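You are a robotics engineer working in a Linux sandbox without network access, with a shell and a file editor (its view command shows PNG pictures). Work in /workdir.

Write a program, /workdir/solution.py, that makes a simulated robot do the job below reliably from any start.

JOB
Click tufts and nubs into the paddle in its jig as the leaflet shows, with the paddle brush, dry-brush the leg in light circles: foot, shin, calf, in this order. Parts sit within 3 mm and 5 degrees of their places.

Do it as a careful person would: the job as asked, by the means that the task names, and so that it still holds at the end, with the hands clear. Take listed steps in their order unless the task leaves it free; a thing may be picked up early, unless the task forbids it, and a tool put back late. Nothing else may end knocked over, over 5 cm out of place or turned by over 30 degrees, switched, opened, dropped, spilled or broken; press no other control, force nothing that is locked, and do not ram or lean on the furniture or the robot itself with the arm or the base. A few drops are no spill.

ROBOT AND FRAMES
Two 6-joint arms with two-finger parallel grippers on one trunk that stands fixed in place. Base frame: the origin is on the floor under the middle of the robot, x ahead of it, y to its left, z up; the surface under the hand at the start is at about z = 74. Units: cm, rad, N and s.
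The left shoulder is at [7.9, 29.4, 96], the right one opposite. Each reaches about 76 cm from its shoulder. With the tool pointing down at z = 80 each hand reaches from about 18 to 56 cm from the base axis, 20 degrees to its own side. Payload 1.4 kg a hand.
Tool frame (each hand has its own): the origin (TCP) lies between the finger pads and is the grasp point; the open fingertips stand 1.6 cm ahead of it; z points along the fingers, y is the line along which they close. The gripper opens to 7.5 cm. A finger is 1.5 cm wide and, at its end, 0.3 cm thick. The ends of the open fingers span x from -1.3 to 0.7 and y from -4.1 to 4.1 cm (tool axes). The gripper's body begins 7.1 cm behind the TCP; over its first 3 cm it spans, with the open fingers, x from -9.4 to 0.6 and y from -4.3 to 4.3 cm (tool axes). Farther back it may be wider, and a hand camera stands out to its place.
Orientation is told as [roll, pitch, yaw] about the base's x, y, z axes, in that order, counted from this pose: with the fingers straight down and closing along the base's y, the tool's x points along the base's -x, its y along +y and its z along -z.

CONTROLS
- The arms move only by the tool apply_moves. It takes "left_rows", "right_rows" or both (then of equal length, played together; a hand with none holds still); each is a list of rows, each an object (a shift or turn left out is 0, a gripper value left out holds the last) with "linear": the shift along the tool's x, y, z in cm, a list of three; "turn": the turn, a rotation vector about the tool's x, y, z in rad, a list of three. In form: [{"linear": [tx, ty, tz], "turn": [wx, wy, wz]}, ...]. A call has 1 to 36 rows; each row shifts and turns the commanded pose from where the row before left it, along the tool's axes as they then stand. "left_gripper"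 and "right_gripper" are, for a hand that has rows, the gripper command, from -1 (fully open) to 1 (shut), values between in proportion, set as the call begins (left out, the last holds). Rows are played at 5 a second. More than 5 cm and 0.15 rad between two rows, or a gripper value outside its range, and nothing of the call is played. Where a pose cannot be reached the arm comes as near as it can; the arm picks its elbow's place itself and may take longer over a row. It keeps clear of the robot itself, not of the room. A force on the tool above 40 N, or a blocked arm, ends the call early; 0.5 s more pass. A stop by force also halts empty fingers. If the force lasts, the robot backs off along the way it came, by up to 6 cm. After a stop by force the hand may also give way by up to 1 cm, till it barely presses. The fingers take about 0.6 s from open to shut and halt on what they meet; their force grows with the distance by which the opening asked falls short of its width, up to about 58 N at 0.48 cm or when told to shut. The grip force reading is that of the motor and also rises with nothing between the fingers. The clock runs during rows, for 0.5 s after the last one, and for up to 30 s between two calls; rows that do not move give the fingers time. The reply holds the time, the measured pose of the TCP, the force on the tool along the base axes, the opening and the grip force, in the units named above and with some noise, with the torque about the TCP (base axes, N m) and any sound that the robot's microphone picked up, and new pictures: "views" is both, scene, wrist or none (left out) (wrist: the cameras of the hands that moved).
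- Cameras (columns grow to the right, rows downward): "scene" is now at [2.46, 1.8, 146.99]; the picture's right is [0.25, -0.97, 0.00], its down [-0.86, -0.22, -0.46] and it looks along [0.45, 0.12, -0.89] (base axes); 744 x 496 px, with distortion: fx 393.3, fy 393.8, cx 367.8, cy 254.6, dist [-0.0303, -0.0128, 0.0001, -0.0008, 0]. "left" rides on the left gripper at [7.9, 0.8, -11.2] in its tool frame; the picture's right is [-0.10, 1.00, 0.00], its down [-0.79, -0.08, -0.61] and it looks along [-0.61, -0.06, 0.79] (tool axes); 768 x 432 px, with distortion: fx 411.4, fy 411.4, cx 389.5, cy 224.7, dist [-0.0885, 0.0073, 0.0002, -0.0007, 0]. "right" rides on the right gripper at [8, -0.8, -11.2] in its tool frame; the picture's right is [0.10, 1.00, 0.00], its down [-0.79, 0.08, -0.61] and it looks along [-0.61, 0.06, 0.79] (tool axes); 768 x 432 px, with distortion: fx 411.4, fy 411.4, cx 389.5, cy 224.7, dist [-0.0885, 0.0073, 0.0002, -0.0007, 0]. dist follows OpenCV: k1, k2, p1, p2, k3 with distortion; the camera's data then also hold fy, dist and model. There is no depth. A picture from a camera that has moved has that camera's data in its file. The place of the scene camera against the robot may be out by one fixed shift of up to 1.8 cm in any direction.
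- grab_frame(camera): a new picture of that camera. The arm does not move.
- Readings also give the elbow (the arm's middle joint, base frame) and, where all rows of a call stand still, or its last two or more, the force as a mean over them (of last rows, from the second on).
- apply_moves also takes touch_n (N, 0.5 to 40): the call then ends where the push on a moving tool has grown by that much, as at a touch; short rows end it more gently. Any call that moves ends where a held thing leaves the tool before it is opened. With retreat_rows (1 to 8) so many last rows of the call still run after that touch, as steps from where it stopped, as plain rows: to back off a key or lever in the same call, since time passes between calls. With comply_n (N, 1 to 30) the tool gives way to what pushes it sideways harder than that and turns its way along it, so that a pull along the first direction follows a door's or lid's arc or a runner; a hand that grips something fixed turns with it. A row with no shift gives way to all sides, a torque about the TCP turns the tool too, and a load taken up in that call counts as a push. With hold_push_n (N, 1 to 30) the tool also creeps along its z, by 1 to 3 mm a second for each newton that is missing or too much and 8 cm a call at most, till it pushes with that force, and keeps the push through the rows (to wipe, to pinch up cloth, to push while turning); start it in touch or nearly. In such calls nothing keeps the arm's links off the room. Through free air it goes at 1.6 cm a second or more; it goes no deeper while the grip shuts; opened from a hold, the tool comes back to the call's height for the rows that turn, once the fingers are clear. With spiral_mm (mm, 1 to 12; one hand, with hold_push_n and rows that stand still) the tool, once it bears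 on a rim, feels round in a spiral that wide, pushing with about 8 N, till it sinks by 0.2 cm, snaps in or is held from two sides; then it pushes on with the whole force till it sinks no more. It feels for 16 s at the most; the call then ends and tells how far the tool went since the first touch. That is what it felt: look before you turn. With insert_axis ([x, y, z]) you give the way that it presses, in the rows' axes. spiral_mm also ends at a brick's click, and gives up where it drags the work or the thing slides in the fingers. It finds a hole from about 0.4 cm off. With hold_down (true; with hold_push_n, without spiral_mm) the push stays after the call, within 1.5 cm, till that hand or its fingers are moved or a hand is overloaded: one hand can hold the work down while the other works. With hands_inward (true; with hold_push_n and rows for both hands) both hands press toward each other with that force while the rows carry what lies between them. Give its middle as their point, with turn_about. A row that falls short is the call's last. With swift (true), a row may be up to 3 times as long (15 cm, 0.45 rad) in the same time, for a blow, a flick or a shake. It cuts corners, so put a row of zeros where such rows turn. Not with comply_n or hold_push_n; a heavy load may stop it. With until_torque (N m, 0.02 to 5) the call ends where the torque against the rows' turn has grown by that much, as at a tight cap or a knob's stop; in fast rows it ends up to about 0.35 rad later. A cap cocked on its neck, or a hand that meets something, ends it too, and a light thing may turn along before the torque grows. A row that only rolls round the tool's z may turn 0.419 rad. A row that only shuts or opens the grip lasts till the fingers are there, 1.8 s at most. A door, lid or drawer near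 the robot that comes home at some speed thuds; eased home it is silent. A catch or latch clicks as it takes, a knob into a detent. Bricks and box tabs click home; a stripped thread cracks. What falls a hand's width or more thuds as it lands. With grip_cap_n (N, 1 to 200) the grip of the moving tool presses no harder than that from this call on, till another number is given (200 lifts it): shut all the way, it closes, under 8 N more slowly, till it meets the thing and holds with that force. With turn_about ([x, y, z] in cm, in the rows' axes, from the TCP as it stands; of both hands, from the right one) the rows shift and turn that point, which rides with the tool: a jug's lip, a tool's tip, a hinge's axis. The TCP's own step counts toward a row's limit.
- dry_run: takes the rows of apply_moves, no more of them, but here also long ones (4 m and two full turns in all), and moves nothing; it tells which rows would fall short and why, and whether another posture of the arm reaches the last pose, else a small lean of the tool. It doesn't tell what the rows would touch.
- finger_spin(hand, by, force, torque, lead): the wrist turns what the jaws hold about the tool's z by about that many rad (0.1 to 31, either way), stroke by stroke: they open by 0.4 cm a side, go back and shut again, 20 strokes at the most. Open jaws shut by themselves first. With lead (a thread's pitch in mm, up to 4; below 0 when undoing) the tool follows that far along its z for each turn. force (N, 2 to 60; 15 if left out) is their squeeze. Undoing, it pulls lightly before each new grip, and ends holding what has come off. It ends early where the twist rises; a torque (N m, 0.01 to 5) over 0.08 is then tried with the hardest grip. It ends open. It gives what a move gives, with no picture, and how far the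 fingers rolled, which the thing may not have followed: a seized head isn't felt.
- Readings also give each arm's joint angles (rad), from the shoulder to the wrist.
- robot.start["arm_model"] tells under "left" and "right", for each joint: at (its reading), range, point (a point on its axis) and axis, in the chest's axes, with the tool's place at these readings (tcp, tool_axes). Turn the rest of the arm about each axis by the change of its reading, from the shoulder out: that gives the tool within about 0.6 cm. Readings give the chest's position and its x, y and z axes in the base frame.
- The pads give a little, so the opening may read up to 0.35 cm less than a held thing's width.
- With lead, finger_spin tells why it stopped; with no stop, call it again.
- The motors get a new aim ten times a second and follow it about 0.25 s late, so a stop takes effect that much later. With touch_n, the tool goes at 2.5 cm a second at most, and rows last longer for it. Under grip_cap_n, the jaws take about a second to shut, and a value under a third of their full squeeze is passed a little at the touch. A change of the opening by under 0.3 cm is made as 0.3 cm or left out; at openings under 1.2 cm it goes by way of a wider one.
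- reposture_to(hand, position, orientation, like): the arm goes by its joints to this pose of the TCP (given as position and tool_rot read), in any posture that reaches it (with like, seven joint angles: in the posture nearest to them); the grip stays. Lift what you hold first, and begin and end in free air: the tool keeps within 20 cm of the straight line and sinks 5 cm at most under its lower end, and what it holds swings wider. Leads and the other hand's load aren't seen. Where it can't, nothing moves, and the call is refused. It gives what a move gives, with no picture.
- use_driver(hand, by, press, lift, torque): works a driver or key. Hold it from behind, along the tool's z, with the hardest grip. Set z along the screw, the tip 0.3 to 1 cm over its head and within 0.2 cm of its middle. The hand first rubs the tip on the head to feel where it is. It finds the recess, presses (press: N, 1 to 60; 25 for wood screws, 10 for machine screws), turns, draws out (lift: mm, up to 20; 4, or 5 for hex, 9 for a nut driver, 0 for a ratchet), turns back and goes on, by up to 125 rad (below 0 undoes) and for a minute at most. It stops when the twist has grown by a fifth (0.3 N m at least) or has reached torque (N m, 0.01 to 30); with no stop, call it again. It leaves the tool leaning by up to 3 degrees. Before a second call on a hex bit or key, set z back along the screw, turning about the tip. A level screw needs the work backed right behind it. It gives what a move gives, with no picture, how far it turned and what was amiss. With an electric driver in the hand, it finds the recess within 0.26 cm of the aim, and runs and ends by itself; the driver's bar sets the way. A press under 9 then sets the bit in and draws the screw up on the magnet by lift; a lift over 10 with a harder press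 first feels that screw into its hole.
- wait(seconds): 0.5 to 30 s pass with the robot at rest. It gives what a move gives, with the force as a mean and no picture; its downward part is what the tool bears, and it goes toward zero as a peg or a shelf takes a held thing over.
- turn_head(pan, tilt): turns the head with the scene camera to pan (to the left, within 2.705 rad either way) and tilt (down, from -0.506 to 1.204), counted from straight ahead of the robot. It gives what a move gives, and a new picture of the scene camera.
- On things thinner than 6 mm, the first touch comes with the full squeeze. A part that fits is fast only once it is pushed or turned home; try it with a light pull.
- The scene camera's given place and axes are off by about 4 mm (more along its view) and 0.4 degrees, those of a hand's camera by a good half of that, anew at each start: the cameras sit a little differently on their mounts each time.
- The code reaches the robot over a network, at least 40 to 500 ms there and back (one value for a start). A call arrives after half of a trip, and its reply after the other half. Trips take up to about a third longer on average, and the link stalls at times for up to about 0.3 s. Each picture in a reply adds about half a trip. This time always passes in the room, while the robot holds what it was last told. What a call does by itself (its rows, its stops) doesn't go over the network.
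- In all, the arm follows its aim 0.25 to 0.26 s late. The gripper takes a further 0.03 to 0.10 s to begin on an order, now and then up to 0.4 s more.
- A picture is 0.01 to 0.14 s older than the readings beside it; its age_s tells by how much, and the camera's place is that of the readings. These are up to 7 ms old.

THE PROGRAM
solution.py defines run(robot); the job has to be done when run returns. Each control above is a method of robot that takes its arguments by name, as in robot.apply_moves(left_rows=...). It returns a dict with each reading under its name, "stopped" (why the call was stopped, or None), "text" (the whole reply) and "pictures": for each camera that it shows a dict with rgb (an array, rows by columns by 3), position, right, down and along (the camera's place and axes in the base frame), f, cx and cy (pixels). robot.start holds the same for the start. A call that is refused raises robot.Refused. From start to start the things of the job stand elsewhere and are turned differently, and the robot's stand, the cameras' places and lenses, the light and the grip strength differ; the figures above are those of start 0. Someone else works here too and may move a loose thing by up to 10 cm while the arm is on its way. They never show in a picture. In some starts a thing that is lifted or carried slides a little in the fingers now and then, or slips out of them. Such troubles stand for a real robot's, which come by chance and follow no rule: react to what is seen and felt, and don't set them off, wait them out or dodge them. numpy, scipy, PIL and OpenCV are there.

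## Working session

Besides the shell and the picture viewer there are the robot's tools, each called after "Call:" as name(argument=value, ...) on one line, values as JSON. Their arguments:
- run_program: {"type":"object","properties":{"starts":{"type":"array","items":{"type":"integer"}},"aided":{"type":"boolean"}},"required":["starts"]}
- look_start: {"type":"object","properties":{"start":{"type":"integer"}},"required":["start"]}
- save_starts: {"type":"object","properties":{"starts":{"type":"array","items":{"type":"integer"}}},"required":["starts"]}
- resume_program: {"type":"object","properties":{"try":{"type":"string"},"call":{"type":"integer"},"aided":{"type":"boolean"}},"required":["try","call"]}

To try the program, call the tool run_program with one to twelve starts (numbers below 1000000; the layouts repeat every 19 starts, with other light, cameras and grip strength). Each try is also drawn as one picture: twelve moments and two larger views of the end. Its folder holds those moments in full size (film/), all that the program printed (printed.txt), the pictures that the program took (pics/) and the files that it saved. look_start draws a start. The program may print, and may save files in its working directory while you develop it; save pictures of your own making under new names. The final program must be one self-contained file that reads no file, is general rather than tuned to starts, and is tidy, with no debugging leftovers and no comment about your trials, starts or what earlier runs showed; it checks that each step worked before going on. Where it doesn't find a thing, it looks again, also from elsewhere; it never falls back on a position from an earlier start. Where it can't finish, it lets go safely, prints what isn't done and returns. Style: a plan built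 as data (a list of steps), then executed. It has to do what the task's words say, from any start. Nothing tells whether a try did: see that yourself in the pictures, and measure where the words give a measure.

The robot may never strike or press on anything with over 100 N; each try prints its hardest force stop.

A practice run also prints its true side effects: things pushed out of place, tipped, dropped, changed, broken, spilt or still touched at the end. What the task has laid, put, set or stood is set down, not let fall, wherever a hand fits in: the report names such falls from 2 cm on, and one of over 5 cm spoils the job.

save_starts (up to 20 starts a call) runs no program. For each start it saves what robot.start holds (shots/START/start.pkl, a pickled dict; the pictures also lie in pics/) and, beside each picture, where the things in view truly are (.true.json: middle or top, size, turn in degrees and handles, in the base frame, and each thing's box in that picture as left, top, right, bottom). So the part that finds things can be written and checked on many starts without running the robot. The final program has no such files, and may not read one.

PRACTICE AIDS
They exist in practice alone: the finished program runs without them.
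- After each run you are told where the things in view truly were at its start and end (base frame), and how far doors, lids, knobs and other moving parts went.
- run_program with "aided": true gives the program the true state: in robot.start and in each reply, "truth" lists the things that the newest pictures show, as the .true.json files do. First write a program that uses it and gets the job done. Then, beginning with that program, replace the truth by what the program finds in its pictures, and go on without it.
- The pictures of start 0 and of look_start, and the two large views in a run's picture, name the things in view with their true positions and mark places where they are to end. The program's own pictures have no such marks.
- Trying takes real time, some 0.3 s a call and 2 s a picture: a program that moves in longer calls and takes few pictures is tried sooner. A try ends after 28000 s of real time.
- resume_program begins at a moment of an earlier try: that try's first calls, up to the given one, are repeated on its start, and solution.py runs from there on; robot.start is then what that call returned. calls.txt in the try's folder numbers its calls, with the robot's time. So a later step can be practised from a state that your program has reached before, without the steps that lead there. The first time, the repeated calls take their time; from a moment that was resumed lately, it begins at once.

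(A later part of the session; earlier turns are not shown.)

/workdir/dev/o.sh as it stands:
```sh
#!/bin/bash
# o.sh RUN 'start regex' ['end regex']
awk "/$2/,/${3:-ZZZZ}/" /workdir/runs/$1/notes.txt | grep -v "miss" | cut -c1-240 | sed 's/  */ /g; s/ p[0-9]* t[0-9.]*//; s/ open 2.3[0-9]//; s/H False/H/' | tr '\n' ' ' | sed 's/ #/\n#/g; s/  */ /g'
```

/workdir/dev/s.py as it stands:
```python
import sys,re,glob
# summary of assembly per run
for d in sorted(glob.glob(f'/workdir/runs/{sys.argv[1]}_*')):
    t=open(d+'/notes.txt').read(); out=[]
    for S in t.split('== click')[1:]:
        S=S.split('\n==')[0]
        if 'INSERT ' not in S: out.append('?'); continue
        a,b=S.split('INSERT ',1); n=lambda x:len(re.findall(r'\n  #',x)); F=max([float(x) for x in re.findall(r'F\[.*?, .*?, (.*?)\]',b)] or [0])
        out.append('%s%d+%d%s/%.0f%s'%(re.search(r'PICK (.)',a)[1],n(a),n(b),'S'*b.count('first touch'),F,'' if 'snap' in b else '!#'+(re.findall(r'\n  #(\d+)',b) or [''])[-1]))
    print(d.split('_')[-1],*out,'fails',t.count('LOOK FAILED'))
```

Call:
run_program(starts=[100,101,102,103,104,105,106,107,108,109,110,111])

```text
start 100: the program ran to its end; ended at 593 s after 238 calls; force stops 0; side effects: none; picture: runs/016_start100/film.png
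truly, at the start (base frame, cm): massage nub middle [32.0, -2.2, 77.2], turned -90.0 degrees; massage nub middle [39.5, -7.7, 77.2], turned -90.0 degrees; massage nub middle [47.0, 8.8, 77.2], turned -90.0 degrees; pale bristle tuft middle [32.0, 8.8, 77.5], turned -90.0 degrees; dark bristle tuft middle [39.5, 3.3, 77.5], turned -90.0 degrees; pale bristle tuft middle [47.0, -7.7, 77.5], turned -90.0 degrees; dark bristle tuft middle [32.0, -7.7, 77.5], turned -90.0 degrees; pale bristle tuft middle [39.5, -2.2, 77.5], turned -90.0 degrees; dark bristle tuft middle [47.0, -2.2, 77.5], turned -90.0 degrees; pale bristle tuft middle [47.0, 3.3, 77.5], turned -90.0 degrees; dark bristle tuft middle [32.0, 3.3, 77.5], turned -90.0 degrees; pale bristle tuft middle [39.5, 8.8, 77.5], turned -90.0 degrees; paddle brush middle [39.3, 20.3, 77.4], turned -90.0 degrees; practice leg middle [39.5, 49.3, 77.3], turned -90.0 degrees; purple face cloth middle [30.3, -31.5, 76.8], its own corners [[32.5, -20.3, 74.3], [36.1, -32.0, 74.5], [26.8, -43.0, 74.3], [36.6, -29.8, 78.6]], 21% lying open; brush work board middle [39.5, 28.8, 75.7], turned -90.0 degrees
truly, at the end (base frame, cm): massage nub middle [49.0, 20.3, 78.8], turned -52.0 degrees; massage nub middle [46.8, 20.2, 78.8], turned -49.0 degrees; massage nub middle [44.6, 20.2, 78.8], turned -69.0 degrees; pale bristle tuft middle [51.7, 20.3, 79.1], turned -62.0 degrees; dark bristle tuft middle [45.7, 17.7, 79.1], turned -67.0 degrees; pale bristle tuft middle [43.4, 21.9, 79.1], turned -59.0 degrees; dark bristle tuft middle [50.3, 22.1, 79.1], turned -73.0 degrees; pale bristle tuft middle [48.0, 22.8, 79.1], turned -54.0 degrees; dark bristle tuft middle [45.6, 22.7, 79.1], turned -63.0 degrees; pale bristle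 tuft middle [43.4, 18.5, 79.1], turned -45.0 degrees; dark bristle tuft middle [36.1, -0.9, 77.4], turned 15.0 degrees; pale bristle tuft middle [48.1, 17.7, 79.1], turned -52.0 degrees; paddle brush middle [39.7, 20.1, 77.4], turned -89.0 degrees; practice leg middle [39.5, 49.3, 77.3], turned -90.0 degrees; rose soap pack middle [27.5, -54.5, 75.4], turned -87.0 degrees; purple face cloth middle [30.3, -31.5, 76.8], its own corners [[32.5, -20.3, 74.3], [36.1, -32.0, 74.5], [26.8, -43.0, 74.3], [36.6, -29.8, 78.6]], 21% lying open
Done.

start 101: the program ran to its end; ended at 518 s after 245 calls; force stops 0; side effects: none; picture: runs/016_start101/film.png
truly, at the start (base frame, cm): massage nub middle [32.0, -7.2, 77.2], turned -90.0 degrees; massage nub middle [39.5, -12.7, 77.2], turned -90.0 degrees; massage nub middle [47.0, 3.8, 77.2], turned -90.0 degrees; pale bristle tuft middle [32.0, 3.8, 77.5], turned -90.0 degrees; dark bristle tuft middle [39.5, -1.7, 77.5], turned -90.0 degrees; pale bristle tuft middle [47.0, -12.7, 77.5], turned -90.0 degrees; dark bristle tuft middle [32.0, -12.7, 77.5], turned -90.0 degrees; pale bristle tuft middle [39.5, -7.2, 77.5], turned -90.0 degrees; dark bristle tuft middle [47.0, -7.2, 77.5], turned -90.0 degrees; pale bristle tuft middle [47.0, -1.7, 77.5], turned -90.0 degrees; dark bristle tuft middle [32.0, -1.7, 77.5], turned -90.0 degrees; pale bristle tuft middle [39.5, 3.8, 77.5], turned -90.0 degrees; paddle brush middle [39.3, 15.3, 77.4], turned -90.0 degrees; practice leg middle [39.5, 44.3, 77.3], turned -90.0 degrees; brush work board middle [39.5, 23.8, 75.7], turned -90.0 degrees; purple face cloth middle [30.3, -36.5, 76.8], its own corners [[32.5, -25.3, 74.3], [36.1, -37.0,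 74.5], [26.8, -48.0, 74.3], [36.6, -34.8, 78.6]], 21% lying open
truly, at the end (base frame, cm): massage nub middle [48.8, 15.2, 78.8], turned -54.0 degrees; massage nub middle [46.6, 15.2, 78.8], turned -44.0 degrees; massage nub middle [44.4, 15.1, 78.8], turned -64.0 degrees; pale bristle tuft middle [51.5, 15.2, 79.1], turned -62.0 degrees; dark bristle tuft middle [45.5, 12.7, 79.1], turned -69.0 degrees; pale bristle tuft middle [43.3, 16.8, 79.1], turned -62.0 degrees; dark bristle tuft middle [50.1, 17.0, 79.1], turned -68.0 degrees; pale bristle tuft middle [47.9, 17.7, 79.1], turned -59.0 degrees; dark bristle tuft middle [45.5, 17.7, 79.1], turned -64.0 degrees; pale bristle tuft middle [43.3, 13.4, 79.1], turned -38.0 degrees; dark bristle tuft middle [50.1, 13.4, 79.1], turned -18.0 degrees; pale bristle tuft middle [47.9, 12.7, 79.1], turned -44.0 degrees; paddle brush middle [39.6, 15.1, 77.4], turned -89.0 degrees; practice leg middle [39.5, 44.3, 77.3], turned -90.0 degrees; purple face cloth middle [30.3, -36.5, 76.8], its own corners [[32.5, -25.3, 74.3], [36.1, -37.0, 74.5], [26.8, -48.0, 74.3], [36.6, -34.8, 78.6]], 21% lying open; rose soap pack middle [27.5, -59.5, 75.4], turned -87.0 degrees
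Done.

start 102: the program ran to its end; ended at 333 s after 176 calls; force stops 0; side effects: none; picture: runs/016_start102/film.png
truly, at the start (base frame, cm): massage nub middle [37.0, -2.2, 77.2], turned -90.0 degrees; massage nub middle [44.5, -7.7, 77.2], turned -90.0 degrees; massage nub middle [52.0, 8.8, 77.2], turned -90.0 degrees; pale bristle tuft middle [37.0, 8.8, 77.5], turned -90.0 degrees; dark bristle tuft middle [44.5, 3.3, 77.5], turned -90.0 degrees; pale bristle tuft middle [52.0, -7.7, 77.5], turned -90.0 degrees; dark bristle tuft middle [37.0, -7.7, 77.5], turned -90.0 degrees; pale bristle tuft middle [44.5, -2.2, 77.5], turned -90.0 degrees; dark bristle tuft middle [52.0, -2.2, 77.5], turned -90.0 degrees; pale bristle tuft middle [52.0, 3.3, 77.5], turned -90.0 degrees; dark bristle tuft middle [37.0, 3.3, 77.5], turned -90.0 degrees; pale bristle tuft middle [44.5, 8.8, 77.5], turned -90.0 degrees; paddle brush middle [44.3, 20.3, 77.4], turned -90.0 degrees; practice leg middle [44.5, 49.3, 77.3], turned -90.0 degrees; brush work board middle [44.5, 28.8, 75.7], turned -90.0 degrees; purple face cloth middle [35.3, -31.5, 76.8], its own corners [[37.5, -20.3, 74.3], [41.1, -32.0, 74.5], [31.8, -43.0, 74.3], [41.6, -29.8, 78.6]], 21% lying open
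truly, at the end (base frame, cm): massage nub middle [54.6, 20.2, 79.3], turned -54.0 degrees; massage nub middle [52.4, 20.2, 79.3], turned -50.0 degrees; massage nub middle [50.2, 20.2, 79.2], turned -71.0 degrees; pale bristle tuft middle [57.3, 20.3, 79.7], turned -65.0 degrees; pale bristle tuft middle [49.0, 21.9, 79.3], turned -61.0 degrees; dark bristle tuft middle [51.3, 17.8, 79.9], turned -76.0 degrees; pale bristle tuft middle [49.1, 18.5, 79.7], turned -47.0 degrees; dark bristle tuft middle [55.9, 18.5, 79.9], turned -18.0 degrees; pale bristle tuft middle [53.7, 17.7, 79.9], turned -55.0 degrees; paddle brush middle [45.4, 20.0, 77.8], turned -90.0 degrees; practice leg middle [44.5, 49.3, 77.3], turned -90.0 degrees; brush work board middle [44.5, 28.8, 75.7], turned -90.0 degrees; rose soap pack middle [32.5, -54.5, 75.4], turned -87.0 degrees; purple face cloth middle [35.3, -31.5, 76.8], its own corners [[37.5, -20.3, 74.3], [41.1, -32.0, 74.5], [31.8, -43.0, 74.3], [41.6, -29.8, 78.6]], 21% lying open; hair oil box middle [41.5, -55.5, 75.7], turned -94.0 degrees; foot cream pot middle [32.0, -65.8, 75.9], turned -80.0 degrees
Could not turn the bristles down: the place is out of the right arm's reach.
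Not done: turn the bristles down; bring the brush to the leg; brush the foot; brush the shin; brush the calf; take the brush from the leg; turn the bristles up; put the brush back; take the hands away.

start 103: the program ran to its end; ended at 576 s after 238 calls; force stops 0; side effects: none; picture: runs/016_start103/film.png
truly, at the start (base frame, cm): massage nub middle [37.0, 2.8, 77.2], turned -90.0 degrees; massage nub middle [44.5, -2.7, 77.2], turned -90.0 degrees; massage nub middle [52.0, 13.8, 77.2], turned -90.0 degrees; pale bristle tuft middle [37.0, 13.8, 77.5], turned -90.0 degrees; dark bristle tuft middle [44.5, 8.3, 77.5], turned -90.0 degrees; pale bristle tuft middle [52.0, -2.7, 77.5], turned -90.0 degrees; dark bristle tuft middle [37.0, -2.7, 77.5], turned -90.0 degrees; pale bristle tuft middle [44.5, 2.8, 77.5], turned -90.0 degrees; dark bristle tuft middle [52.0, 2.8, 77.5], turned -90.0 degrees; pale bristle tuft middle [52.0, 8.3, 77.5], turned -90.0 degrees; dark bristle tuft middle [37.0, 8.3, 77.5], turned -90.0 degrees; pale bristle tuft middle [44.5, 13.8, 77.5], turned -90.0 degrees; paddle brush middle [44.3, 25.3, 77.4], turned -90.0 degrees; practice leg middle [44.5, 54.3, 77.3], turned -90.0 degrees; rose soap pack middle [32.5, -49.5, 75.4], turned -87.0 degrees; purple face cloth middle [35.3, -26.5, 76.8], its own corners [[37.5, -15.3, 74.3], [41.1, -27.0, 74.5], [31.8, -38.0, 74.3], [41.6, -24.8, 78.6]], 21% lying open
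truly, at the end (base frame, cm): massage nub middle [53.9, 25.3, 78.8], turned -55.0 degrees; massage nub middle [51.7, 25.3, 78.8], turned -55.0 degrees; massage nub middle [49.5, 25.3, 78.8], turned -77.0 degrees; pale bristle tuft middle [56.6, 25.3, 79.1], turned -68.0 degrees; dark bristle tuft middle [50.6, 22.8, 79.1], turned -77.0 degrees; pale bristle tuft middle [48.4, 27.0, 79.1], turned -66.0 degrees; dark bristle tuft middle [55.3, 27.1, 79.1], turned -83.0 degrees; pale bristle tuft middle [53.0, 27.8, 79.1], turned -58.0 degrees; dark bristle tuft middle [50.6, 27.8, 79.1], turned -69.0 degrees; pale bristle tuft middle [48.4, 23.5, 79.1], turned -53.0 degrees; dark bristle tuft middle [55.3, 23.4, 79.1], turned -20.0 degrees; pale bristle tuft middle [53.0, 22.7, 79.1], turned -61.0 degrees; paddle brush middle [44.7, 25.2, 77.4], turned -90.0 degrees; practice leg middle [44.5, 54.3, 77.3], turned -90.0 degrees; rose soap pack middle [32.5, -49.5, 75.4], turned -87.0 degrees; foot cream pot middle [32.0, -60.8, 75.9], turned -80.0 degrees
Done.

start 104: the program ran to its end; ended at 568 s after 244 calls; force stops 0; side effects: none; picture: runs/016_start104/film.png
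truly, at the start (base frame, cm): massage nub middle [32.0, -7.2, 77.2], turned -90.0 degrees; massage nub middle [39.5, -12.7, 77.2], turned -90.0 degrees; massage nub middle [47.0, 3.8, 77.2], turned -90.0 degrees; pale bristle tuft middle [32.0, 3.8, 77.5], turned -90.0 degrees; dark bristle tuft middle [39.5, -1.7, 77.5], turned -90.0 degrees; pale bristle tuft middle [47.0, -12.7, 77.5], turned -90.0 degrees; dark bristle tuft middle [32.0, -12.7, 77.5], turned -90.0 degrees; pale bristle tuft middle [39.5, -7.2, 77.5], turned -90.0 degrees; dark bristle tuft middle [47.0, -7.2, 77.5], turned -90.0 degrees; pale bristle tuft middle [47.0, -1.7, 77.5], turned -90.0 degrees; dark bristle tuft middle [32.0, -1.7, 77.5], turned -90.0 degrees; pale bristle tuft middle [39.5, 3.8, 77.5], turned -90.0 degrees; paddle brush middle [39.3, 15.3, 77.4], turned -90.0 degrees; practice leg middle [39.5, 44.3, 77.3], turned -90.0 degrees; purple face cloth middle [30.2, -36.6, 76.8], its own corners [[32.5, -25.3, 74.3], [36.1, -37.0, 74.5], [26.8, -48.0, 74.3], [36.6, -34.8, 78.6]], 21% lying open; brush work board middle [39.5, 23.8, 75.7], turned -90.0 degrees
truly, at the end (base frame, cm): massage nub middle [48.7, 15.2, 78.8], turned -54.0 degrees; massage nub middle [46.5, 15.2, 78.8], turned -45.0 degrees; massage nub middle [44.3, 15.2, 78.8], turned -65.0 degrees; pale bristle tuft middle [51.4, 15.2, 79.1], turned -63.0 degrees; dark bristle tuft middle [45.4, 12.7, 79.1], turned -70.0 degrees; pale bristle tuft middle [43.2, 13.5, 79.1], turned -91.0 degrees; dark bristle tuft middle [50.1, 17.0, 79.1], turned -72.0 degrees; pale bristle tuft middle [47.8, 17.7, 79.1], turned -60.0 degrees; dark bristle tuft middle [45.4, 17.7, 79.1], turned -65.0 degrees; pale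 bristle tuft middle [43.2, 16.9, 79.1], turned -64.0 degrees; dark bristle tuft middle [50.1, 13.4, 79.1], turned -18.0 degrees; pale bristle tuft middle [47.8, 12.7, 79.1], turned -46.0 degrees; paddle brush middle [39.5, 15.2, 77.4], turned -90.0 degrees; practice leg middle [39.5, 44.3, 77.3], turned -90.0 degrees; purple face cloth middle [30.2, -36.6, 76.8], its own corners [[32.5, -25.3, 74.3], [36.1, -37.0, 74.5], [26.8, -48.0, 74.3], [36.6, -34.8, 78.6]], 21% lying open; rose soap pack middle [27.5, -59.5, 75.4], turned -87.0 degrees
Done.

start 105: the program ran to its end; ended at 716 s after 288 calls; force stops 0; side effects: none; picture: runs/016_start105/film.png
truly, at the start (base frame, cm): massage nub middle [42.0, -17.2, 77.2], turned -90.0 degrees; massage nub middle [49.5, -22.7, 77.2], turned -90.0 degrees; massage nub middle [57.0, -6.2, 77.2], turned -90.0 degrees; pale bristle tuft middle [42.0, -6.2, 77.5], turned -90.0 degrees; dark bristle tuft middle [49.5, -11.7, 77.5], turned -90.0 degrees; pale bristle tuft middle [57.0, -22.7, 77.5], turned -90.0 degrees; dark bristle tuft middle [42.0, -22.7, 77.5], turned -90.0 degrees; pale bristle tuft middle [49.5, -17.2, 77.5], turned -90.0 degrees; dark bristle tuft middle [57.0, -17.2, 77.5], turned -90.0 degrees; pale bristle tuft middle [57.0, -11.7, 77.5], turned -90.0 degrees; dark bristle tuft middle [42.0, -11.7, 77.5], turned -90.0 degrees; pale bristle tuft middle [49.5, -6.2, 77.5], turned -90.0 degrees; paddle brush middle [49.3, 5.3, 77.4], turned -90.0 degrees; practice leg middle [49.5, 34.3, 77.3], turned -90.0 degrees; purple face cloth middle [40.3, -46.5, 76.8], its own corners [[42.5, -35.3, 74.3], [46.1, -47.0, 74.5], [36.8, -57.9, 74.3], [46.6, -44.8, 78.6]],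 21% lying open; brush work board middle [49.5, 13.8, 75.7], turned -90.0 degrees
truly, at the end (base frame, cm): massage nub middle [58.7, 5.1, 78.8], turned -72.0 degrees; massage nub middle [54.3, 5.1, 78.8], turned -70.0 degrees; massage nub middle [56.5, 5.1, 78.8], turned -80.0 degrees; pale bristle tuft middle [61.4, 5.2, 79.1], turned -68.0 degrees; dark bristle tuft middle [60.0, 7.0, 79.1], turned -82.0 degrees; pale bristle tuft middle [53.2, 6.8, 79.1], turned -59.0 degrees; dark bristle tuft middle [60.1, 3.3, 79.1], turned -60.0 degrees; pale bristle tuft middle [57.8, 2.6, 79.1], turned -80.0 degrees; dark bristle tuft middle [55.4, 2.6, 79.1], turned -70.0 degrees; pale bristle tuft middle [53.2, 3.4, 79.1], turned -85.0 degrees; dark bristle tuft middle [55.4, 7.6, 79.1], turned -65.0 degrees; pale bristle tuft middle [57.8, 7.7, 79.1], turned -58.0 degrees; paddle brush middle [49.5, 5.1, 77.4], turned -90.0 degrees; practice leg middle [49.5, 34.3, 77.3], turned -90.0 degrees; purple face cloth middle [40.3, -46.5, 76.8], its own corners [[42.5, -35.3, 74.3], [46.1, -47.0, 74.5], [36.8, -57.9, 74.3], [46.6, -44.8, 78.6]], 21% lying open; rose soap pack middle [37.5, -69.5, 75.4], turned -87.0 degrees
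Done.

start 106: the program ran to its end; ended at 28 s after 12 calls; force stops 0; side effects: none; picture: runs/016_start106/film.png
truly, at the start (base frame, cm): massage nub middle [32.0, -7.2, 77.2], turned -90.0 degrees; massage nub middle [39.5, -12.7, 77.2], turned -90.0 degrees; massage nub middle [47.0, 3.8, 77.2], turned -90.0 degrees; pale bristle tuft middle [32.0, 3.8, 77.5], turned -90.0 degrees; dark bristle tuft middle [39.5, -1.7, 77.5], turned -90.0 degrees; pale bristle tuft middle [47.0, -12.7, 77.5], turned -90.0 degrees; dark bristle tuft middle [32.0, -12.7, 77.5], turned -90.0 degrees; pale bristle tuft middle [39.5, -7.2, 77.5], turned -90.0 degrees; dark bristle tuft middle [47.0, -7.2, 77.5], turned -90.0 degrees; pale bristle tuft middle [47.0, -1.7, 77.5], turned -90.0 degrees; dark bristle tuft middle [32.0, -1.7, 77.5], turned -90.0 degrees; pale bristle tuft middle [39.5, 3.8, 77.5], turned -90.0 degrees; paddle brush middle [39.3, 15.3, 77.4], turned -90.0 degrees; practice leg middle [39.5, 44.3, 77.3], turned -90.0 degrees; brush work board middle [39.5, 23.8, 75.7], turned -90.0 degrees; purple face cloth middle [30.2, -36.6, 76.8], its own corners [[32.5, -25.3, 74.3], [36.1, -37.0, 74.5], [26.8, -48.0, 74.3], [36.6, -34.8, 78.6]], 21% lying open
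truly, at the end (base frame, cm): massage nub middle [30.8, -7.0, 77.3], turned -110.0 degrees; massage nub middle [39.5, -12.7, 77.2], turned -90.0 degrees; massage nub middle [47.0, 3.8, 77.2], turned -90.0 degrees; pale bristle tuft middle [32.0, 3.8, 77.5], turned -90.0 degrees; dark bristle tuft middle [39.5, -1.7, 77.5], turned -90.0 degrees; pale bristle tuft middle [47.0, -12.7, 77.5], turned -90.0 degrees; dark bristle tuft middle [32.0, -12.7, 77.5], turned -90.0 degrees; pale bristle tuft middle [39.5, -7.2, 77.5], turned -90.0 degrees; dark bristle tuft middle [47.0, -7.2, 77.5], turned -90.0 degrees; pale bristle tuft middle [47.0, -1.7, 77.5], turned -90.0 degrees; dark bristle tuft middle [32.0, -1.7, 77.5], turned -90.0 degrees; pale bristle tuft middle [39.5, 3.8, 77.5], turned -90.0 degrees; paddle brush middle [39.3, 15.3, 77.4], turned -90.0 degrees; practice leg middle [39.5, 44.3, 77.3], turned -90.0 degrees; purple face cloth middle [30.2, -36.6, 76.8], its own corners [[32.5, -25.3, 74.3], [36.1, -37.0, 74.5], [26.8, -48.0, 74.3], [36.6, -34.8, 78.6]], 21% lying open; brush work board middle [39.5, 23.8, 75.7], turned -90.0 degrees
Could not click a nub part into the middle far hole: the part slipped out.
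Not done: click a nub part into the middle far hole; click a nub part into the middle hole; click a nub part into the middle near hole; click a pale part into the tip hole; click a dark part into the first right hole; click a dark part into the first left hole; click a dark part into the third right hole; click a dark part into the third left hole; click a pale part into the second right hole; click a pale part into the second left hole; click a pale part into the fourth right hole; click a pale part into the fourth left hole; find the leg; take the brush; turn the bristles down; bring the brush to the leg; brush the foot; brush the shin; brush the calf; take the brush from the leg; turn the bristles up; put the brush back; take the hands away.

start 107: the program ran to its end; ended at 570 s after 251 calls; force stops 0; side effects: none; picture: runs/016_start107/film.png
truly, at the start (base frame, cm): massage nub middle [32.0, -7.2, 77.2], turned -90.0 degrees; massage nub middle [39.5, -12.7, 77.2], turned -90.0 degrees; massage nub middle [47.0, 3.8, 77.2], turned -90.0 degrees; pale bristle tuft middle [32.0, 3.8, 77.5], turned -90.0 degrees; dark bristle tuft middle [39.5, -1.7, 77.5], turned -90.0 degrees; pale bristle tuft middle [47.0, -12.7, 77.5], turned -90.0 degrees; dark bristle tuft middle [32.0, -12.7, 77.5], turned -90.0 degrees; pale bristle tuft middle [39.5, -7.2, 77.5], turned -90.0 degrees; dark bristle tuft middle [47.0, -7.2, 77.5], turned -90.0 degrees; pale bristle tuft middle [47.0, -1.7, 77.5], turned -90.0 degrees; dark bristle tuft middle [32.0, -1.7, 77.5], turned -90.0 degrees; pale bristle tuft middle [39.5, 3.8, 77.5], turned -90.0 degrees; paddle brush middle [39.3, 15.3, 77.4], turned -90.0 degrees; practice leg middle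 [34.5, 43.7, 77.3], turned -85.0 degrees; brush work board middle [39.5, 23.8, 75.7], turned -90.0 degrees; purple face cloth middle [30.2, -36.6, 76.8], its own corners [[32.5, -25.3, 74.3], [36.1, -37.0, 74.5], [26.8, -48.0, 74.3], [36.6, -34.8, 78.6]], 21% lying open
truly, at the end (base frame, cm): massage nub middle [48.7, 15.1, 78.8], turned -55.0 degrees; massage nub middle [46.5, 15.2, 78.8], turned -45.0 degrees; massage nub middle [44.3, 15.2, 78.8], turned -65.0 degrees; pale bristle tuft middle [51.4, 15.1, 79.1], turned -64.0 degrees; dark bristle tuft middle [45.4, 12.7, 79.1], turned -69.0 degrees; pale bristle tuft middle [43.2, 13.4, 79.1], turned -84.0 degrees; dark bristle tuft middle [50.1, 17.0, 79.1], turned -70.0 degrees; pale bristle tuft middle [47.8, 17.7, 79.1], turned -59.0 degrees; dark bristle tuft middle [45.4, 17.7, 79.1], turned -64.0 degrees; pale bristle tuft middle [43.2, 16.9, 79.1], turned -64.0 degrees; dark bristle tuft middle [50.1, 13.3, 79.1], turned -19.0 degrees; pale bristle tuft middle [47.8, 12.6, 79.1], turned -46.0 degrees; paddle brush middle [39.5, 15.2, 77.4], turned -90.0 degrees; practice leg middle [34.5, 43.7, 77.3], turned -85.0 degrees; purple face cloth middle [30.2, -36.6, 76.8], its own corners [[32.5, -25.3, 74.3], [36.1, -37.0, 74.5], [26.8, -48.0, 74.3], [36.6, -34.8, 78.6]], 21% lying open; rose soap pack middle [27.5, -59.5, 75.4], turned -87.0 degrees
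Done.

start 108: the program ran to its end; ended at 504 s after 232 calls; force stops 0; side effects: none; picture: runs/016_start108/film.png
truly, at the start (base frame, cm): massage nub middle [32.0, -7.2, 77.2], turned -90.0 degrees; massage nub middle [39.5, -12.7, 77.2], turned -90.0 degrees; massage nub middle [47.0, 3.8, 77.2], turned -90.0 degrees; pale bristle tuft middle [32.0, 3.8, 77.5], turned -90.0 degrees; dark bristle tuft middle [39.5, -1.7, 77.5], turned -90.0 degrees; pale bristle tuft middle [47.0, -12.7, 77.5], turned -90.0 degrees; dark bristle tuft middle [32.0, -12.7, 77.5], turned -90.0 degrees; pale bristle tuft middle [39.5, -7.2, 77.5], turned -90.0 degrees; dark bristle tuft middle [47.0, -7.2, 77.5], turned -90.0 degrees; pale bristle tuft middle [47.0, -1.7, 77.5], turned -90.0 degrees; dark bristle tuft middle [32.0, -1.7, 77.5], turned -90.0 degrees; pale bristle tuft middle [39.5, 3.8, 77.5], turned -90.0 degrees; paddle brush middle [39.3, 15.3, 77.4], turned -90.0 degrees; practice leg middle [39.5, 44.3, 77.3], turned -90.0 degrees; purple face cloth middle [30.3, -36.5, 76.8], its own corners [[32.5, -25.3, 74.3], [36.1, -37.0, 74.5], [26.8, -48.0, 74.3], [36.6, -34.8, 78.6]], 21% lying open; brush work board middle [39.5, 23.8, 75.7], turned -90.0 degrees
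truly, at the end (base frame, cm): massage nub middle [48.7, 15.1, 78.8], turned -54.0 degrees; massage nub middle [44.3, 15.1, 78.8], turned -46.0 degrees; massage nub middle [46.5, 15.1, 78.8], turned -63.0 degrees; pale bristle tuft middle [51.4, 15.1, 79.1], turned -64.0 degrees; dark bristle tuft middle [45.4, 12.6, 79.1], turned -68.0 degrees; pale bristle tuft middle [43.1, 16.8, 79.1], turned -62.0 degrees; dark bristle tuft middle [50.0, 17.0, 79.1], turned -68.0 degrees; pale bristle tuft middle [47.8, 17.7, 79.1], turned -59.0 degrees; dark bristle tuft middle [45.4, 17.6, 79.1], turned -63.0 degrees; pale bristle tuft middle [43.1, 13.4, 79.1], turned -39.0 degrees; dark bristle tuft middle [37.6, -0.4, 77.4], turned 49.0 degrees; pale bristle tuft middle [47.8, 12.6, 79.1], turned -44.0 degrees; paddle brush middle [39.4, 15.1, 77.4], turned -90.0 degrees; practice leg middle [39.5, 44.3, 77.3], turned -90.0 degrees; purple face cloth middle [30.3, -36.5, 76.8], its own corners [[32.5, -25.3, 74.3], [36.1, -37.0, 74.5], [26.8, -48.0, 74.3], [36.6, -34.8, 78.6]], 21% lying open; rose soap pack middle [27.5, -59.5, 75.4], turned -87.0 degrees
Done.

start 109: the program ran to its end; ended at 235 s after 121 calls; force stops 0; side effects: none; picture: runs/016_start109/film.png
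truly, at the start (base frame, cm): massage nub middle [32.0, -2.2, 77.2], turned -90.0 degrees; massage nub middle [39.5, -7.7, 77.2], turned -90.0 degrees; massage nub middle [47.0, 8.8, 77.2], turned -90.0 degrees; pale bristle tuft middle [32.0, 8.8, 77.5], turned -90.0 degrees; dark bristle tuft middle [39.5, 3.3, 77.5], turned -90.0 degrees; pale bristle tuft middle [47.0, -7.7, 77.5], turned -90.0 degrees; dark bristle tuft middle [32.0, -7.7, 77.5], turned -90.0 degrees; pale bristle tuft middle [39.5, -2.2, 77.5], turned -90.0 degrees; dark bristle tuft middle [47.0, -2.2, 77.5], turned -90.0 degrees; pale bristle tuft middle [47.0, 3.3, 77.5], turned -90.0 degrees; dark bristle tuft middle [32.0, 3.3, 77.5], turned -90.0 degrees; pale bristle tuft middle [39.5, 8.8, 77.5], turned -90.0 degrees; paddle brush middle [39.3, 20.3, 77.4], turned -90.0 degrees; practice leg middle [39.5, 49.3, 77.3], turned -90.0 degrees; purple face cloth middle [30.2, -31.6, 76.8], its own corners [[32.5, -20.3, 74.3], [36.1, -32.0, 74.5], [26.8, -43.0, 74.3], [36.6, -29.8, 78.6]], 21% lying open; rose soap pack middle [27.5, -54.5, 75.4], turned -87.0 degrees
truly, at the end (base frame, cm): massage nub middle [48.9, 20.4, 78.8], turned -52.0 degrees; massage nub middle [46.7, 20.3, 78.8], turned -48.0 degrees; massage nub middle [44.5, 20.3, 78.8], turned -70.0 degrees; pale bristle tuft middle [51.6, 20.4, 79.1], turned -62.0 degrees; dark bristle tuft middle [45.6, 17.8, 79.1], turned -69.0 degrees; pale bristle tuft middle [47.0, -7.7, 77.5], turned -90.0 degrees; dark bristle tuft middle [50.3, 22.2, 79.1], turned -74.0 degrees; pale bristle tuft middle [37.7, -2.2, 77.4], turned 84.0 degrees; dark bristle tuft middle [45.6, 22.8, 79.1], turned -62.0 degrees; pale bristle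 tuft middle [47.0, 3.3, 77.5], turned -90.0 degrees; dark bristle tuft middle [50.3, 18.5, 79.1], turned -16.0 degrees; pale bristle tuft middle [48.0, 17.8, 79.1], turned -52.0 degrees; paddle brush middle [39.7, 20.3, 77.4], turned -89.0 degrees; practice leg middle [39.5, 49.3, 77.3], turned -90.0 degrees; rose soap pack middle [27.5, -54.5, 75.4], turned -87.0 degrees; purple face cloth middle [30.2, -31.6, 76.8], its own corners [[32.5, -20.3, 74.3], [36.1, -32.0, 74.5], [26.8, -43.0, 74.3], [36.6, -29.8, 78.6]], 21% lying open
Could not click a pale part into the second left hole: the part slipped out.
Not done: click a pale part into the second left hole; click a pale part into the fourth right hole; click a pale part into the fourth left hole; find the leg; take the brush; turn the bristles down; bring the brush to the leg; brush the foot; brush the shin; brush the calf; take the brush from the leg; turn the bristles up; put the brush back; take the hands away.

start 110: the program ran to its end; ended at 222 s after 102 calls; force stops 5, the hardest at 40 N; side effects: bb dark0 is still touched; bb dark2 is still touched; picture: runs/016_start110/film.png
truly, at the start (base frame, cm): massage nub middle [37.0, -7.2, 77.2], turned -90.0 degrees; massage nub middle [44.5, -12.7, 77.2], turned -90.0 degrees; massage nub middle [52.0, 3.8, 77.2], turned -90.0 degrees; pale bristle tuft middle [37.0, 3.8, 77.5], turned -90.0 degrees; dark bristle tuft middle [44.5, -1.7, 77.5], turned -90.0 degrees; pale bristle tuft middle [52.0, -12.7, 77.5], turned -90.0 degrees; dark bristle tuft middle [37.0, -12.7, 77.5], turned -90.0 degrees; pale bristle tuft middle [44.5, -7.2, 77.5], turned -90.0 degrees; dark bristle tuft middle [52.0, -7.2, 77.5], turned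 -90.0 degrees; pale bristle tuft middle [52.0, -1.7, 77.5], turned -90.0 degrees; dark bristle tuft middle [37.0, -1.7, 77.5], turned -90.0 degrees; pale bristle tuft middle [44.5, 3.8, 77.5], turned -90.0 degrees; paddle brush middle [44.3, 15.3, 77.4], turned -90.0 degrees; practice leg middle [44.5, 44.3, 77.3], turned -90.0 degrees; brush work board middle [44.5, 23.8, 75.7], turned -90.0 degrees; purple face cloth middle [35.2, -36.6, 76.8], its own corners [[37.5, -25.3, 74.3], [41.1, -37.0, 74.5], [31.8, -48.0, 74.3], [41.6, -34.8, 78.6]], 21% lying open
truly, at the end (base frame, cm): massage nub middle [53.5, 17.1, 80.8], turned -54.0 degrees; massage nub middle [49.2, 17.1, 80.4], turned -49.0 degrees; massage nub middle [51.4, 17.1, 80.6], turned -61.0 degrees; pale bristle tuft middle [56.2, 17.3, 81.2], turned -62.0 degrees; dark bristle tuft middle [50.1, 15.2, 82.2], turned -68.0 degrees; pale bristle tuft middle [52.0, -12.7, 77.5], turned -90.0 degrees; dark bristle tuft middle [54.9, 18.8, 80.1], turned -68.0 degrees; pale bristle tuft middle [44.5, -7.2, 77.5], turned -90.0 degrees; dark bristle tuft middle [51.8, 14.1, 84.4], turned -66.0 degrees; pale bristle tuft middle [52.0, -1.7, 77.5], turned -90.0 degrees; dark bristle tuft middle [54.8, 15.8, 82.1], turned -16.0 degrees; pale bristle tuft middle [44.5, 3.8, 77.5], turned -90.0 degrees; paddle brush middle [44.4, 16.4, 78.9], turned -93.0 degrees; practice leg middle [44.5, 44.3, 77.3], turned -90.0 degrees; brush work board middle [44.5, 23.8, 75.7], turned -90.0 degrees; purple face cloth middle [35.2, -36.6, 76.8], its own corners [[37.5, -25.3, 74.3], [41.1, -37.0, 74.5], [31.8, -48.0, 74.3], [41.6, -34.8, 78.6]], 21% lying open
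Could not click a dark part into the third left hole: the hand camera doesn't find the board.
Not done: click a dark part into the third left hole; click a pale part into the second right hole; click a pale part into the second left hole; click a pale part into the fourth right hole; click a pale part into the fourth left hole; find the leg; take the brush; turn the bristles down; bring the brush to the leg; brush the foot; brush the shin; brush the calf; take the brush from the leg; turn the bristles up; put the brush back; take the hands away.

start 111: the program ran to its end; ended at 390 s after 164 calls; force stops 0; side effects: none; picture: runs/016_start111/film.png
truly, at the start (base frame, cm): massage nub middle [42.0, -2.2, 77.2], turned -90.0 degrees; massage nub middle [49.5, -7.7, 77.2], turned -90.0 degrees; massage nub middle [57.0, 8.8, 77.2], turned -90.0 degrees; pale bristle tuft middle [42.0, 8.8, 77.5], turned -90.0 degrees; dark bristle tuft middle [49.5, 3.3, 77.5], turned -90.0 degrees; pale bristle tuft middle [57.0, -7.7, 77.5], turned -90.0 degrees; dark bristle tuft middle [42.0, -7.7, 77.5], turned -90.0 degrees; pale bristle tuft middle [49.5, -2.2, 77.5], turned -90.0 degrees; dark bristle tuft middle [57.0, -2.2, 77.5], turned -90.0 degrees; pale bristle tuft middle [57.0, 3.3, 77.5], turned -90.0 degrees; dark bristle tuft middle [42.0, 3.3, 77.5], turned -90.0 degrees; pale bristle tuft middle [49.5, 8.8, 77.5], turned -90.0 degrees; paddle brush middle [49.3, 20.3, 77.4], turned -90.0 degrees; practice leg middle [49.5, 49.3, 77.3], turned -90.0 degrees; brush work board middle [49.5, 28.8, 75.7], turned -90.0 degrees; purple face cloth middle [40.2, -31.6, 76.8], its own corners [[42.5, -20.3, 74.3], [46.1, -32.0,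 74.5], [36.8, -43.0, 74.3], [46.6, -29.8, 78.6]], 21% lying open
truly, at the end (base frame, cm): massage nub middle [55.9, 20.4, 78.8], turned -48.0 degrees; massage nub middle [53.7, 20.2, 78.8], turned -56.0 degrees; massage nub middle [58.0, 20.6, 78.8], turned -73.0 degrees; pale bristle tuft middle [47.7, 22.7, 77.0], turned -95.0 degrees; dark bristle tuft middle [54.5, 22.8, 79.1], turned -63.0 degrees; pale bristle tuft middle [57.0, -7.7, 77.5], turned -90.0 degrees; pale bristle tuft middle [57.3, 18.0, 79.1], turned -42.0 degrees; dark bristle tuft middle [59.5, 18.9, 79.1], turned -24.0 degrees; pale bristle tuft middle [60.7, 20.9, 79.1], turned -68.0 degrees; dark bristle tuft middle [55.0, 17.8, 79.1], turned -63.0 degrees; pale bristle tuft middle [49.5, 8.8, 77.5], turned -90.0 degrees; paddle brush middle [48.8, 19.8, 77.4], turned -85.0 degrees; practice leg middle [49.5, 49.3, 77.3], turned -90.0 degrees; brush work board middle [49.5, 28.8, 75.7], turned -90.0 degrees; rose soap pack middle [37.5, -54.5, 75.4], turned -87.0 degrees; purple face cloth middle [40.2, -31.6, 76.8], its own corners [[42.5, -20.3, 74.3], [46.1, -32.0, 74.5], [36.8, -43.0, 74.3], [46.6, -29.8, 78.6]], 21% lying open
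Could not click a pale part into the second left hole: the part slipped out.
Not done: click a pale part into the second left hole; click a pale part into the fourth right hole; click a pale part into the fourth left hole; find the leg; take the brush; turn the bristles down; bring the brush to the leg; brush the foot; brush the shin; brush the calf; take the brush from the leg; turn the bristles up; put the brush back; take the hands away.
```

```bash
cd /workdir; python3 dev/s.py 016; echo; dev/o.sh 016_start106 '== click'; echo; echo; dev/o.sh 016_start109 'second left hole'; echo; echo; dev/o.sh 016_start111 'second left hole'; echo; echo; dev/o.sh 016_start102 '== take the brush'
```

```text
start100 l4+12/26 l4+8/11 l4+8/23 l3+8/24 l3+8/23 l3+8/24 l3+9/25 l4+8/26 l4+11/25 l3+9/23 l6+9/23 l3+7/12 fails 0
start101 l3+8/26 l6+8/24 l4+9/24 l4+10/22 l4+10/28 l4+13/20 l4+10/23 l5+8/24 l3+8/21 l4+8/23 l4+8/23 l3+9/23 fails 0
start102 l4+9/23 l6+10/20 l3+8/21 l3+11/22 l4+10/18 l4+9/24 l6+9/16 l4+8/21 l3+10/22 l3+10/22 l4+8/25 l6+8/17 fails 0
start103 l3+9/23 l3+8/23 l3+8/25 l3+9/23 l4+9/21 l4+12/22 l3+11/24 l5+8/23 l3+9/22 l4+8/23 l3+8/22 l3+10/24 fails 0
start104 l3+8/26 l6+9/25 l3+9/24 l3+8/24 l4+8/22 l3+9/21 l4+8/24 l4+8/23 l3+11/21 l3+8/24 r6+12S/10 l6+9/24 fails 0
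start105 l6+12/21 l4+9/22 r5+13/18 l5+10/20 l4+9/21 l4+10/19 r5+10/24 l8+12/20 r5+20S/17 l6+8/22 r6+13S/24 r5+13/22 fails 0
start106 l3+1/-0!#12 fails 0
start107 l3+8/24 l6+9/27 l3+9/25 l3+8/22 l4+10/28 l6+9/24 l4+9/25 l3+9/26 l4+9/25 l5+8/23 r6+11/25 l5+9/26 fails 0
start108 l3+8/24 l3+9/24 l4+8/27 l4+12/22 l3+10/26 l5+8/20 l3+9/22 l3+8/26 l3+9/22 l3+8/23 l3+8/27 l3+8/26 fails 0
start109 l3+9/30 l3+8/23 l3+8/24 l3+8/22 l4+8/22 l4+10/22 l3+8/24 l4+9/25 l4+9/23 l4+1/-0!#121 fails 0
start110 l4+8/18 l3+8/20 l4+8/22 l4+8/21 l3+9S/14 l3+8/16 l4+9/17 l7+4/4!#102 fails 3
start111 l3+13/21 l6+10/24 l4+9/27 l4+13/24 l5+9/24 l4+8/25 l4+13/19 l3+8/23 l4+15S/16 l4+17S/27!#164 fails 0

== click a nub part into the middle far hole PICK left nub [-14.30 -22.50 75.90] [-0.96 0.28 1.20 0.10] 
#9 L10 open 3.60 F[-0.5, 1.2, 2.0] fix [0.04 0.06 -0.12] [0.52 0.25 -0.19] tip [-14.23 -22.45 79.78] sup 0.8 part nub 1.0 [0.01 0.00 -0.00 0.00 0.00 0.00] paddle [0.00 0.00 0.00] 
#10 L5 open 3.60 F[-1.4, -0.1, 1.5] fix [0.06 -0.01 -0.00] [0.04 -0.03 0.16] tip [-14.16 -22.56 77.38] sup 0.77 
#11 L2 open 1.17 F[-1.6, 2.6, 1.6] fix [-0.05 -0.03 0.01] [-0.20 0.03 -0.16] tip [-14.23 -22.62 77.38] sup 0.79 part nub 0.55 [0.01 0.01 -0.00 0.16 -0.02 0.00] paddle [0.00 0.00 0.00] INSERT middle far -0.33 
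#12 L20 open 0.00 F[0.1, 0.5, -0.4] stopped in row 10 (left hand): the held thing left the tool; the commanded pose is now the measured one fix [0.07 -0.05 -0.03] [-0.14 -0.12 0.19] tip [-9.44 -15.91 84.60] sup 0.87 

== click a pale part into the second left hole PICK left pale [-6.80 -22.50 75.90] [-0.77 0.28 1.00 0.10] 
#117 L13 open 3.62 F[0.3, 0.4, 1.6] fix [-0.10 0.03 -0.20] [0.74 -0.17 0.12] tip [-6.76 -22.32 80.49] sup 0.85 part pale 0.85 [-0.01 0.00 -0.00 0.00 0.00 0.00] paddle [0.42 0.08 0.42] 
#118 L5 open 3.62 F[-2.5, 2.1, 1.0] fix [0.03 0.09 -0.03] [-0.01 0.07 -0.01] tip [-6.67 -22.37 78.11] sup 0.84 
#119 L2 open 3.62 F[-2.2, 1.4, -0.6] fix [0.08 0.07 -0.01] [0.04 0.04 0.11] tip [-6.59 -22.45 78.18] sup 0.86 
#120 L2 open 1.62 F[-3.3, 2.9, 0.1] fix [0.01 0.03 0.01] [-0.07 -0.20 -0.00] tip [-6.62 -22.44 78.26] sup 0.85 part pale 0.73 [0.01 0.03 -0.00 -0.56 1.11 0.00] paddle [0.42 0.08 0.42] INSERT second left -0.16 
#121 L20 open 0.00 F[0.0, 0.5, -0.4] stopped in row 9 (left hand): the held thing left the tool; the commanded pose is now the measured one fix [-0.04 -0.09 0.01] [-0.08 0.16 0.09] tip [-5.76 -19.01 85.69] sup 0.82 

== click a pale part into the second left hole PICK left pale [-14.30 -11.50 75.90] [-0.52 0.28 1.00 0.10] 
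#144 L11 open 3.63 F[-0.1, 0.4, 2.2] fix [-0.17 0.16 0.23] [0.22 -0.26 -0.18] tip [-16.83 -10.99 81.07] sup 0.84 part pale 0.82 [-0.01 0.01 0.00 0.00 0.00 0.00] paddle [-0.53 -0.17 -4.90] 
#145 L7 open 3.63 F[-3.9, 1.7, 0.6] fix [-0.06 -0.01 -0.01] [-0.05 0.16 -0.14] tip [-14.05 -11.38 78.09] sup 0.7 
#146 L2 open 3.63 F[-0.8, 1.3, -0.7] fix [0.10 0.19 -0.05] [0.07 0.12 0.22] tip [-14.07 -11.51 78.14] sup 0.71 
#147 L2 open 1.63 F[-1.2, 1.6, 0.1] fix [0.00 -0.05 0.03] [-0.03 -0.11 0.02] tip [-14.07 -11.54 78.24] sup 0.71 part pale 0.77 [0.00 0.02 -0.00 -1.45 1.96 0.00] paddle [-0.53 -0.17 -4.90] INSERT second left -0.15 
#148 L18 open 1.63 F[-0.1, -0.7, 1.2] fix [0.15 -0.43 -0.00] [-0.33 -0.17 -0.19] tip [-1.13 1.87 83.64] sup 0.8 fix [-0.05 0.01 -0.02] [-0.10 -0.06 0.10] tip [-1.18 1.88 83.61] sup 0.81 part pale 0.51 [-0.02 0.02 -0.02 0.31 0.04 -0.04] paddle [-0.58 -0.16 -4.99] 
#149 L6 open 1.63 F[-6.9, -1.3, 27.3] fix [-0.08 -0.21 0.37] [-0.02 -0.38 0.10] tip [-0.81 1.88 83.04] sup 0.82 fix [0.03 -0.00 0.01] [0.00 0.03 -0.09] tip [-0.79 1.88 83.05] sup 0.82 part pale 0.34 [0.09 -0.08 0.08 -0.37 -0.02 0.07] paddle [-0.55 -0.17 -5.07] 
#150 L6 open 1.63 F[-6.6, -1.9, 18.3] fix [-0.17 -0.05 -0.12] [-0.49 -0.54 -0.30] tip [2.75 1.42 80.70] sup 0.66 fix [-0.13 0.07 -0.02] [0.05 0.30 0.69] tip [2.62 1.49 80.68] sup 0.7 part pale 0.46 [0.16 -0.02 0.18 0.80 -0.12 0.05] paddle [-0.68 -0.13 -4.17] 
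#151 L5 open 1.63 F[-3.9, -2.0, 4.8] fix [0.14 -0.17 -0.17] [-0.04 -0.52 -0.50] tip [2.61 1.50 80.71] sup 0.63 fix [0.02 0.10 -0.01] [0.02 0.38 0.66] tip [2.62 1.60 80.70] sup 0.71 part pale 0.41 [0.15 -0.01 0.17 0.81 -0.13 0.04] paddle [-0.66 -0.06 -3.26] 
#152 L5 open 1.63 F[0.5, -2.1, 3.6] fix [0.89 -0.50 -0.04] [0.94 0.20 -5.06] tip [3.08 1.90 80.73] sup 0.69 part pale 0.32 [0.03 0.01 0.03 0.65 -0.15 -0.01] paddle [0.00 0.00 0.00] 
#153 L6 open 1.63 F[2.9, 0.1, 3.5] fix [0.47 0.37 -0.05] [-0.56 0.21 -1.56] tip [0.76 3.79 80.29] sup 0.66 part pale 0.3 [-0.07 0.05 -0.06 0.17 -0.02 0.00] paddle [0.00 0.00 0.00] 
#154 L6 open 1.63 F[3.8, 1.6, -1.0] fix [-0.18 0.54 -0.10] [0.41 0.30 0.41] tip [0.71 3.85 80.35] sup 0.68 part pale 0.25 [-0.13 0.07 -0.11 0.99 -0.10 -0.05] paddle [0.00 0.00 0.00] 
#155 L4 open 1.63 F[-0.5, -0.2, -1.2] fix [-0.26 -0.09 -0.01] [0.00 0.36 -0.08] tip [0.43 1.89 80.88] sup 0.61 part pale 0.26 [-0.27 -0.20 -0.21 -1.73 0.30 0.16] paddle [0.00 0.00 0.00] 
#156 L8 open 1.63 F[-6.1, 0.0, 11.0] fix [0.00 -0.44 0.30] [-0.06 -0.16 -0.25] tip [0.62 1.92 80.60] sup 0.61 part pale 0.44 [-0.28 -0.18 -0.21 -1.51 0.26 0.17] paddle [0.00 0.00 0.00] 
#157 L4 open 1.63 F[-2.3, 1.2, 6.4] the left tool went since the first touch: [0.02, 0.02, -0.11] fix [0.09 0.35 -0.05] [-0.12 -0.21 0.33] tip [0.72 1.96 80.49] sup 0.62 part pale 0.61 [-0.28 -0.21 -0.23 -2.05 0.34 0.08] paddle [0.00 0.00 0.00] 
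#158 L7 open 1.63 F[-0.4, -0.1, 24.6] fix [0.32 -0.02 0.50] [-0.12 -0.63 -0.02] tip [0.74 1.95 80.44] sup 0.62 part pale 0.71 [-0.04 0.00 -0.03 -0.02 0.00 -0.01] paddle [0.00 0.00 0.00] 
#159 L10 open 1.63 F[2.8, 0.9, 15.5] fix [-0.01 -0.14 -0.31] [0.08 0.12 -0.30] tip [1.47 1.80 79.06] sup 0.63 part pale 0.48 [0.06 0.12 0.03 1.32 -0.21 -0.12] paddle [0.00 0.00 0.00] 
#160 L15 open 1.63 F[4.2, -0.6, 19.7] fix [0.21 -0.05 0.22] [-0.12 -0.34 -0.15] tip [1.48 1.81 79.00] sup 0.63 part pale 0.06 [-0.03 0.04 -0.03 0.28 -0.04 -0.06] paddle [0.00 0.00 0.00] 
#161 L4 open 1.63 F[10.3, -0.2, -0.7] 
#162 L1 open 2.11 F[4.2, -1.5, -0.3] 
#163 L2 open 0.00 F[4.6, 0.0, -1.4] 
#164 L7 open 0.00 F[-4.0, 1.8, 1.2] fix [-0.68 0.57 -0.56] [-0.93 1.43 3.20] tip [-3.89 2.25 78.89] sup 0.59 fix [-0.27 0.03 0.09] [0.46 -0.01 1.17] tip [-4.16 2.28 78.98] sup 0.64 

== take the brush 
#171 L10 open 5.00 F[-0.7, 0.8, 2.3] fix [-0.05 0.02 0.06] [-0.02 -0.03 -0.27] tip [-14.52 -0.23 84.00] sup 0.84 
#172 L4 open 5.00 F[-0.7, -0.7, 2.4] fix [0.13 -0.06 -0.01] [-0.10 -0.31 -0.18] tip [-14.38 -0.12 79.18] sup 0.79 
#173 L6 open 5.00 F[0.1, -0.7, 3.2] fix [-0.17 -0.02 0.08] [0.08 0.11 0.17] tip [-14.28 -0.00 76.12] sup 0.77 
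#174 L2 F[-0.7, -0.6, 2.4] GRIP [-0.11 -0.00 0.10 -0.00 0.22 0.00] 
#175 L6 F[0.5, -0.7, -3.6] fix [-0.15 0.22 -0.02] [-0.08 0.36 -0.20] tip [-14.52 0.28 80.66] sup 0.78 BRUSH True 0.95 [-0.16 -0.00 -0.02 0.05 -0.57 0.11] == turn the bristles down 
#176 L13 open 0.00 F[0.9, -0.1, -2.4] heard: thud | stopped in row 5 (left hand): the held thing left the tool; the commanded pose is now the measured one 
```

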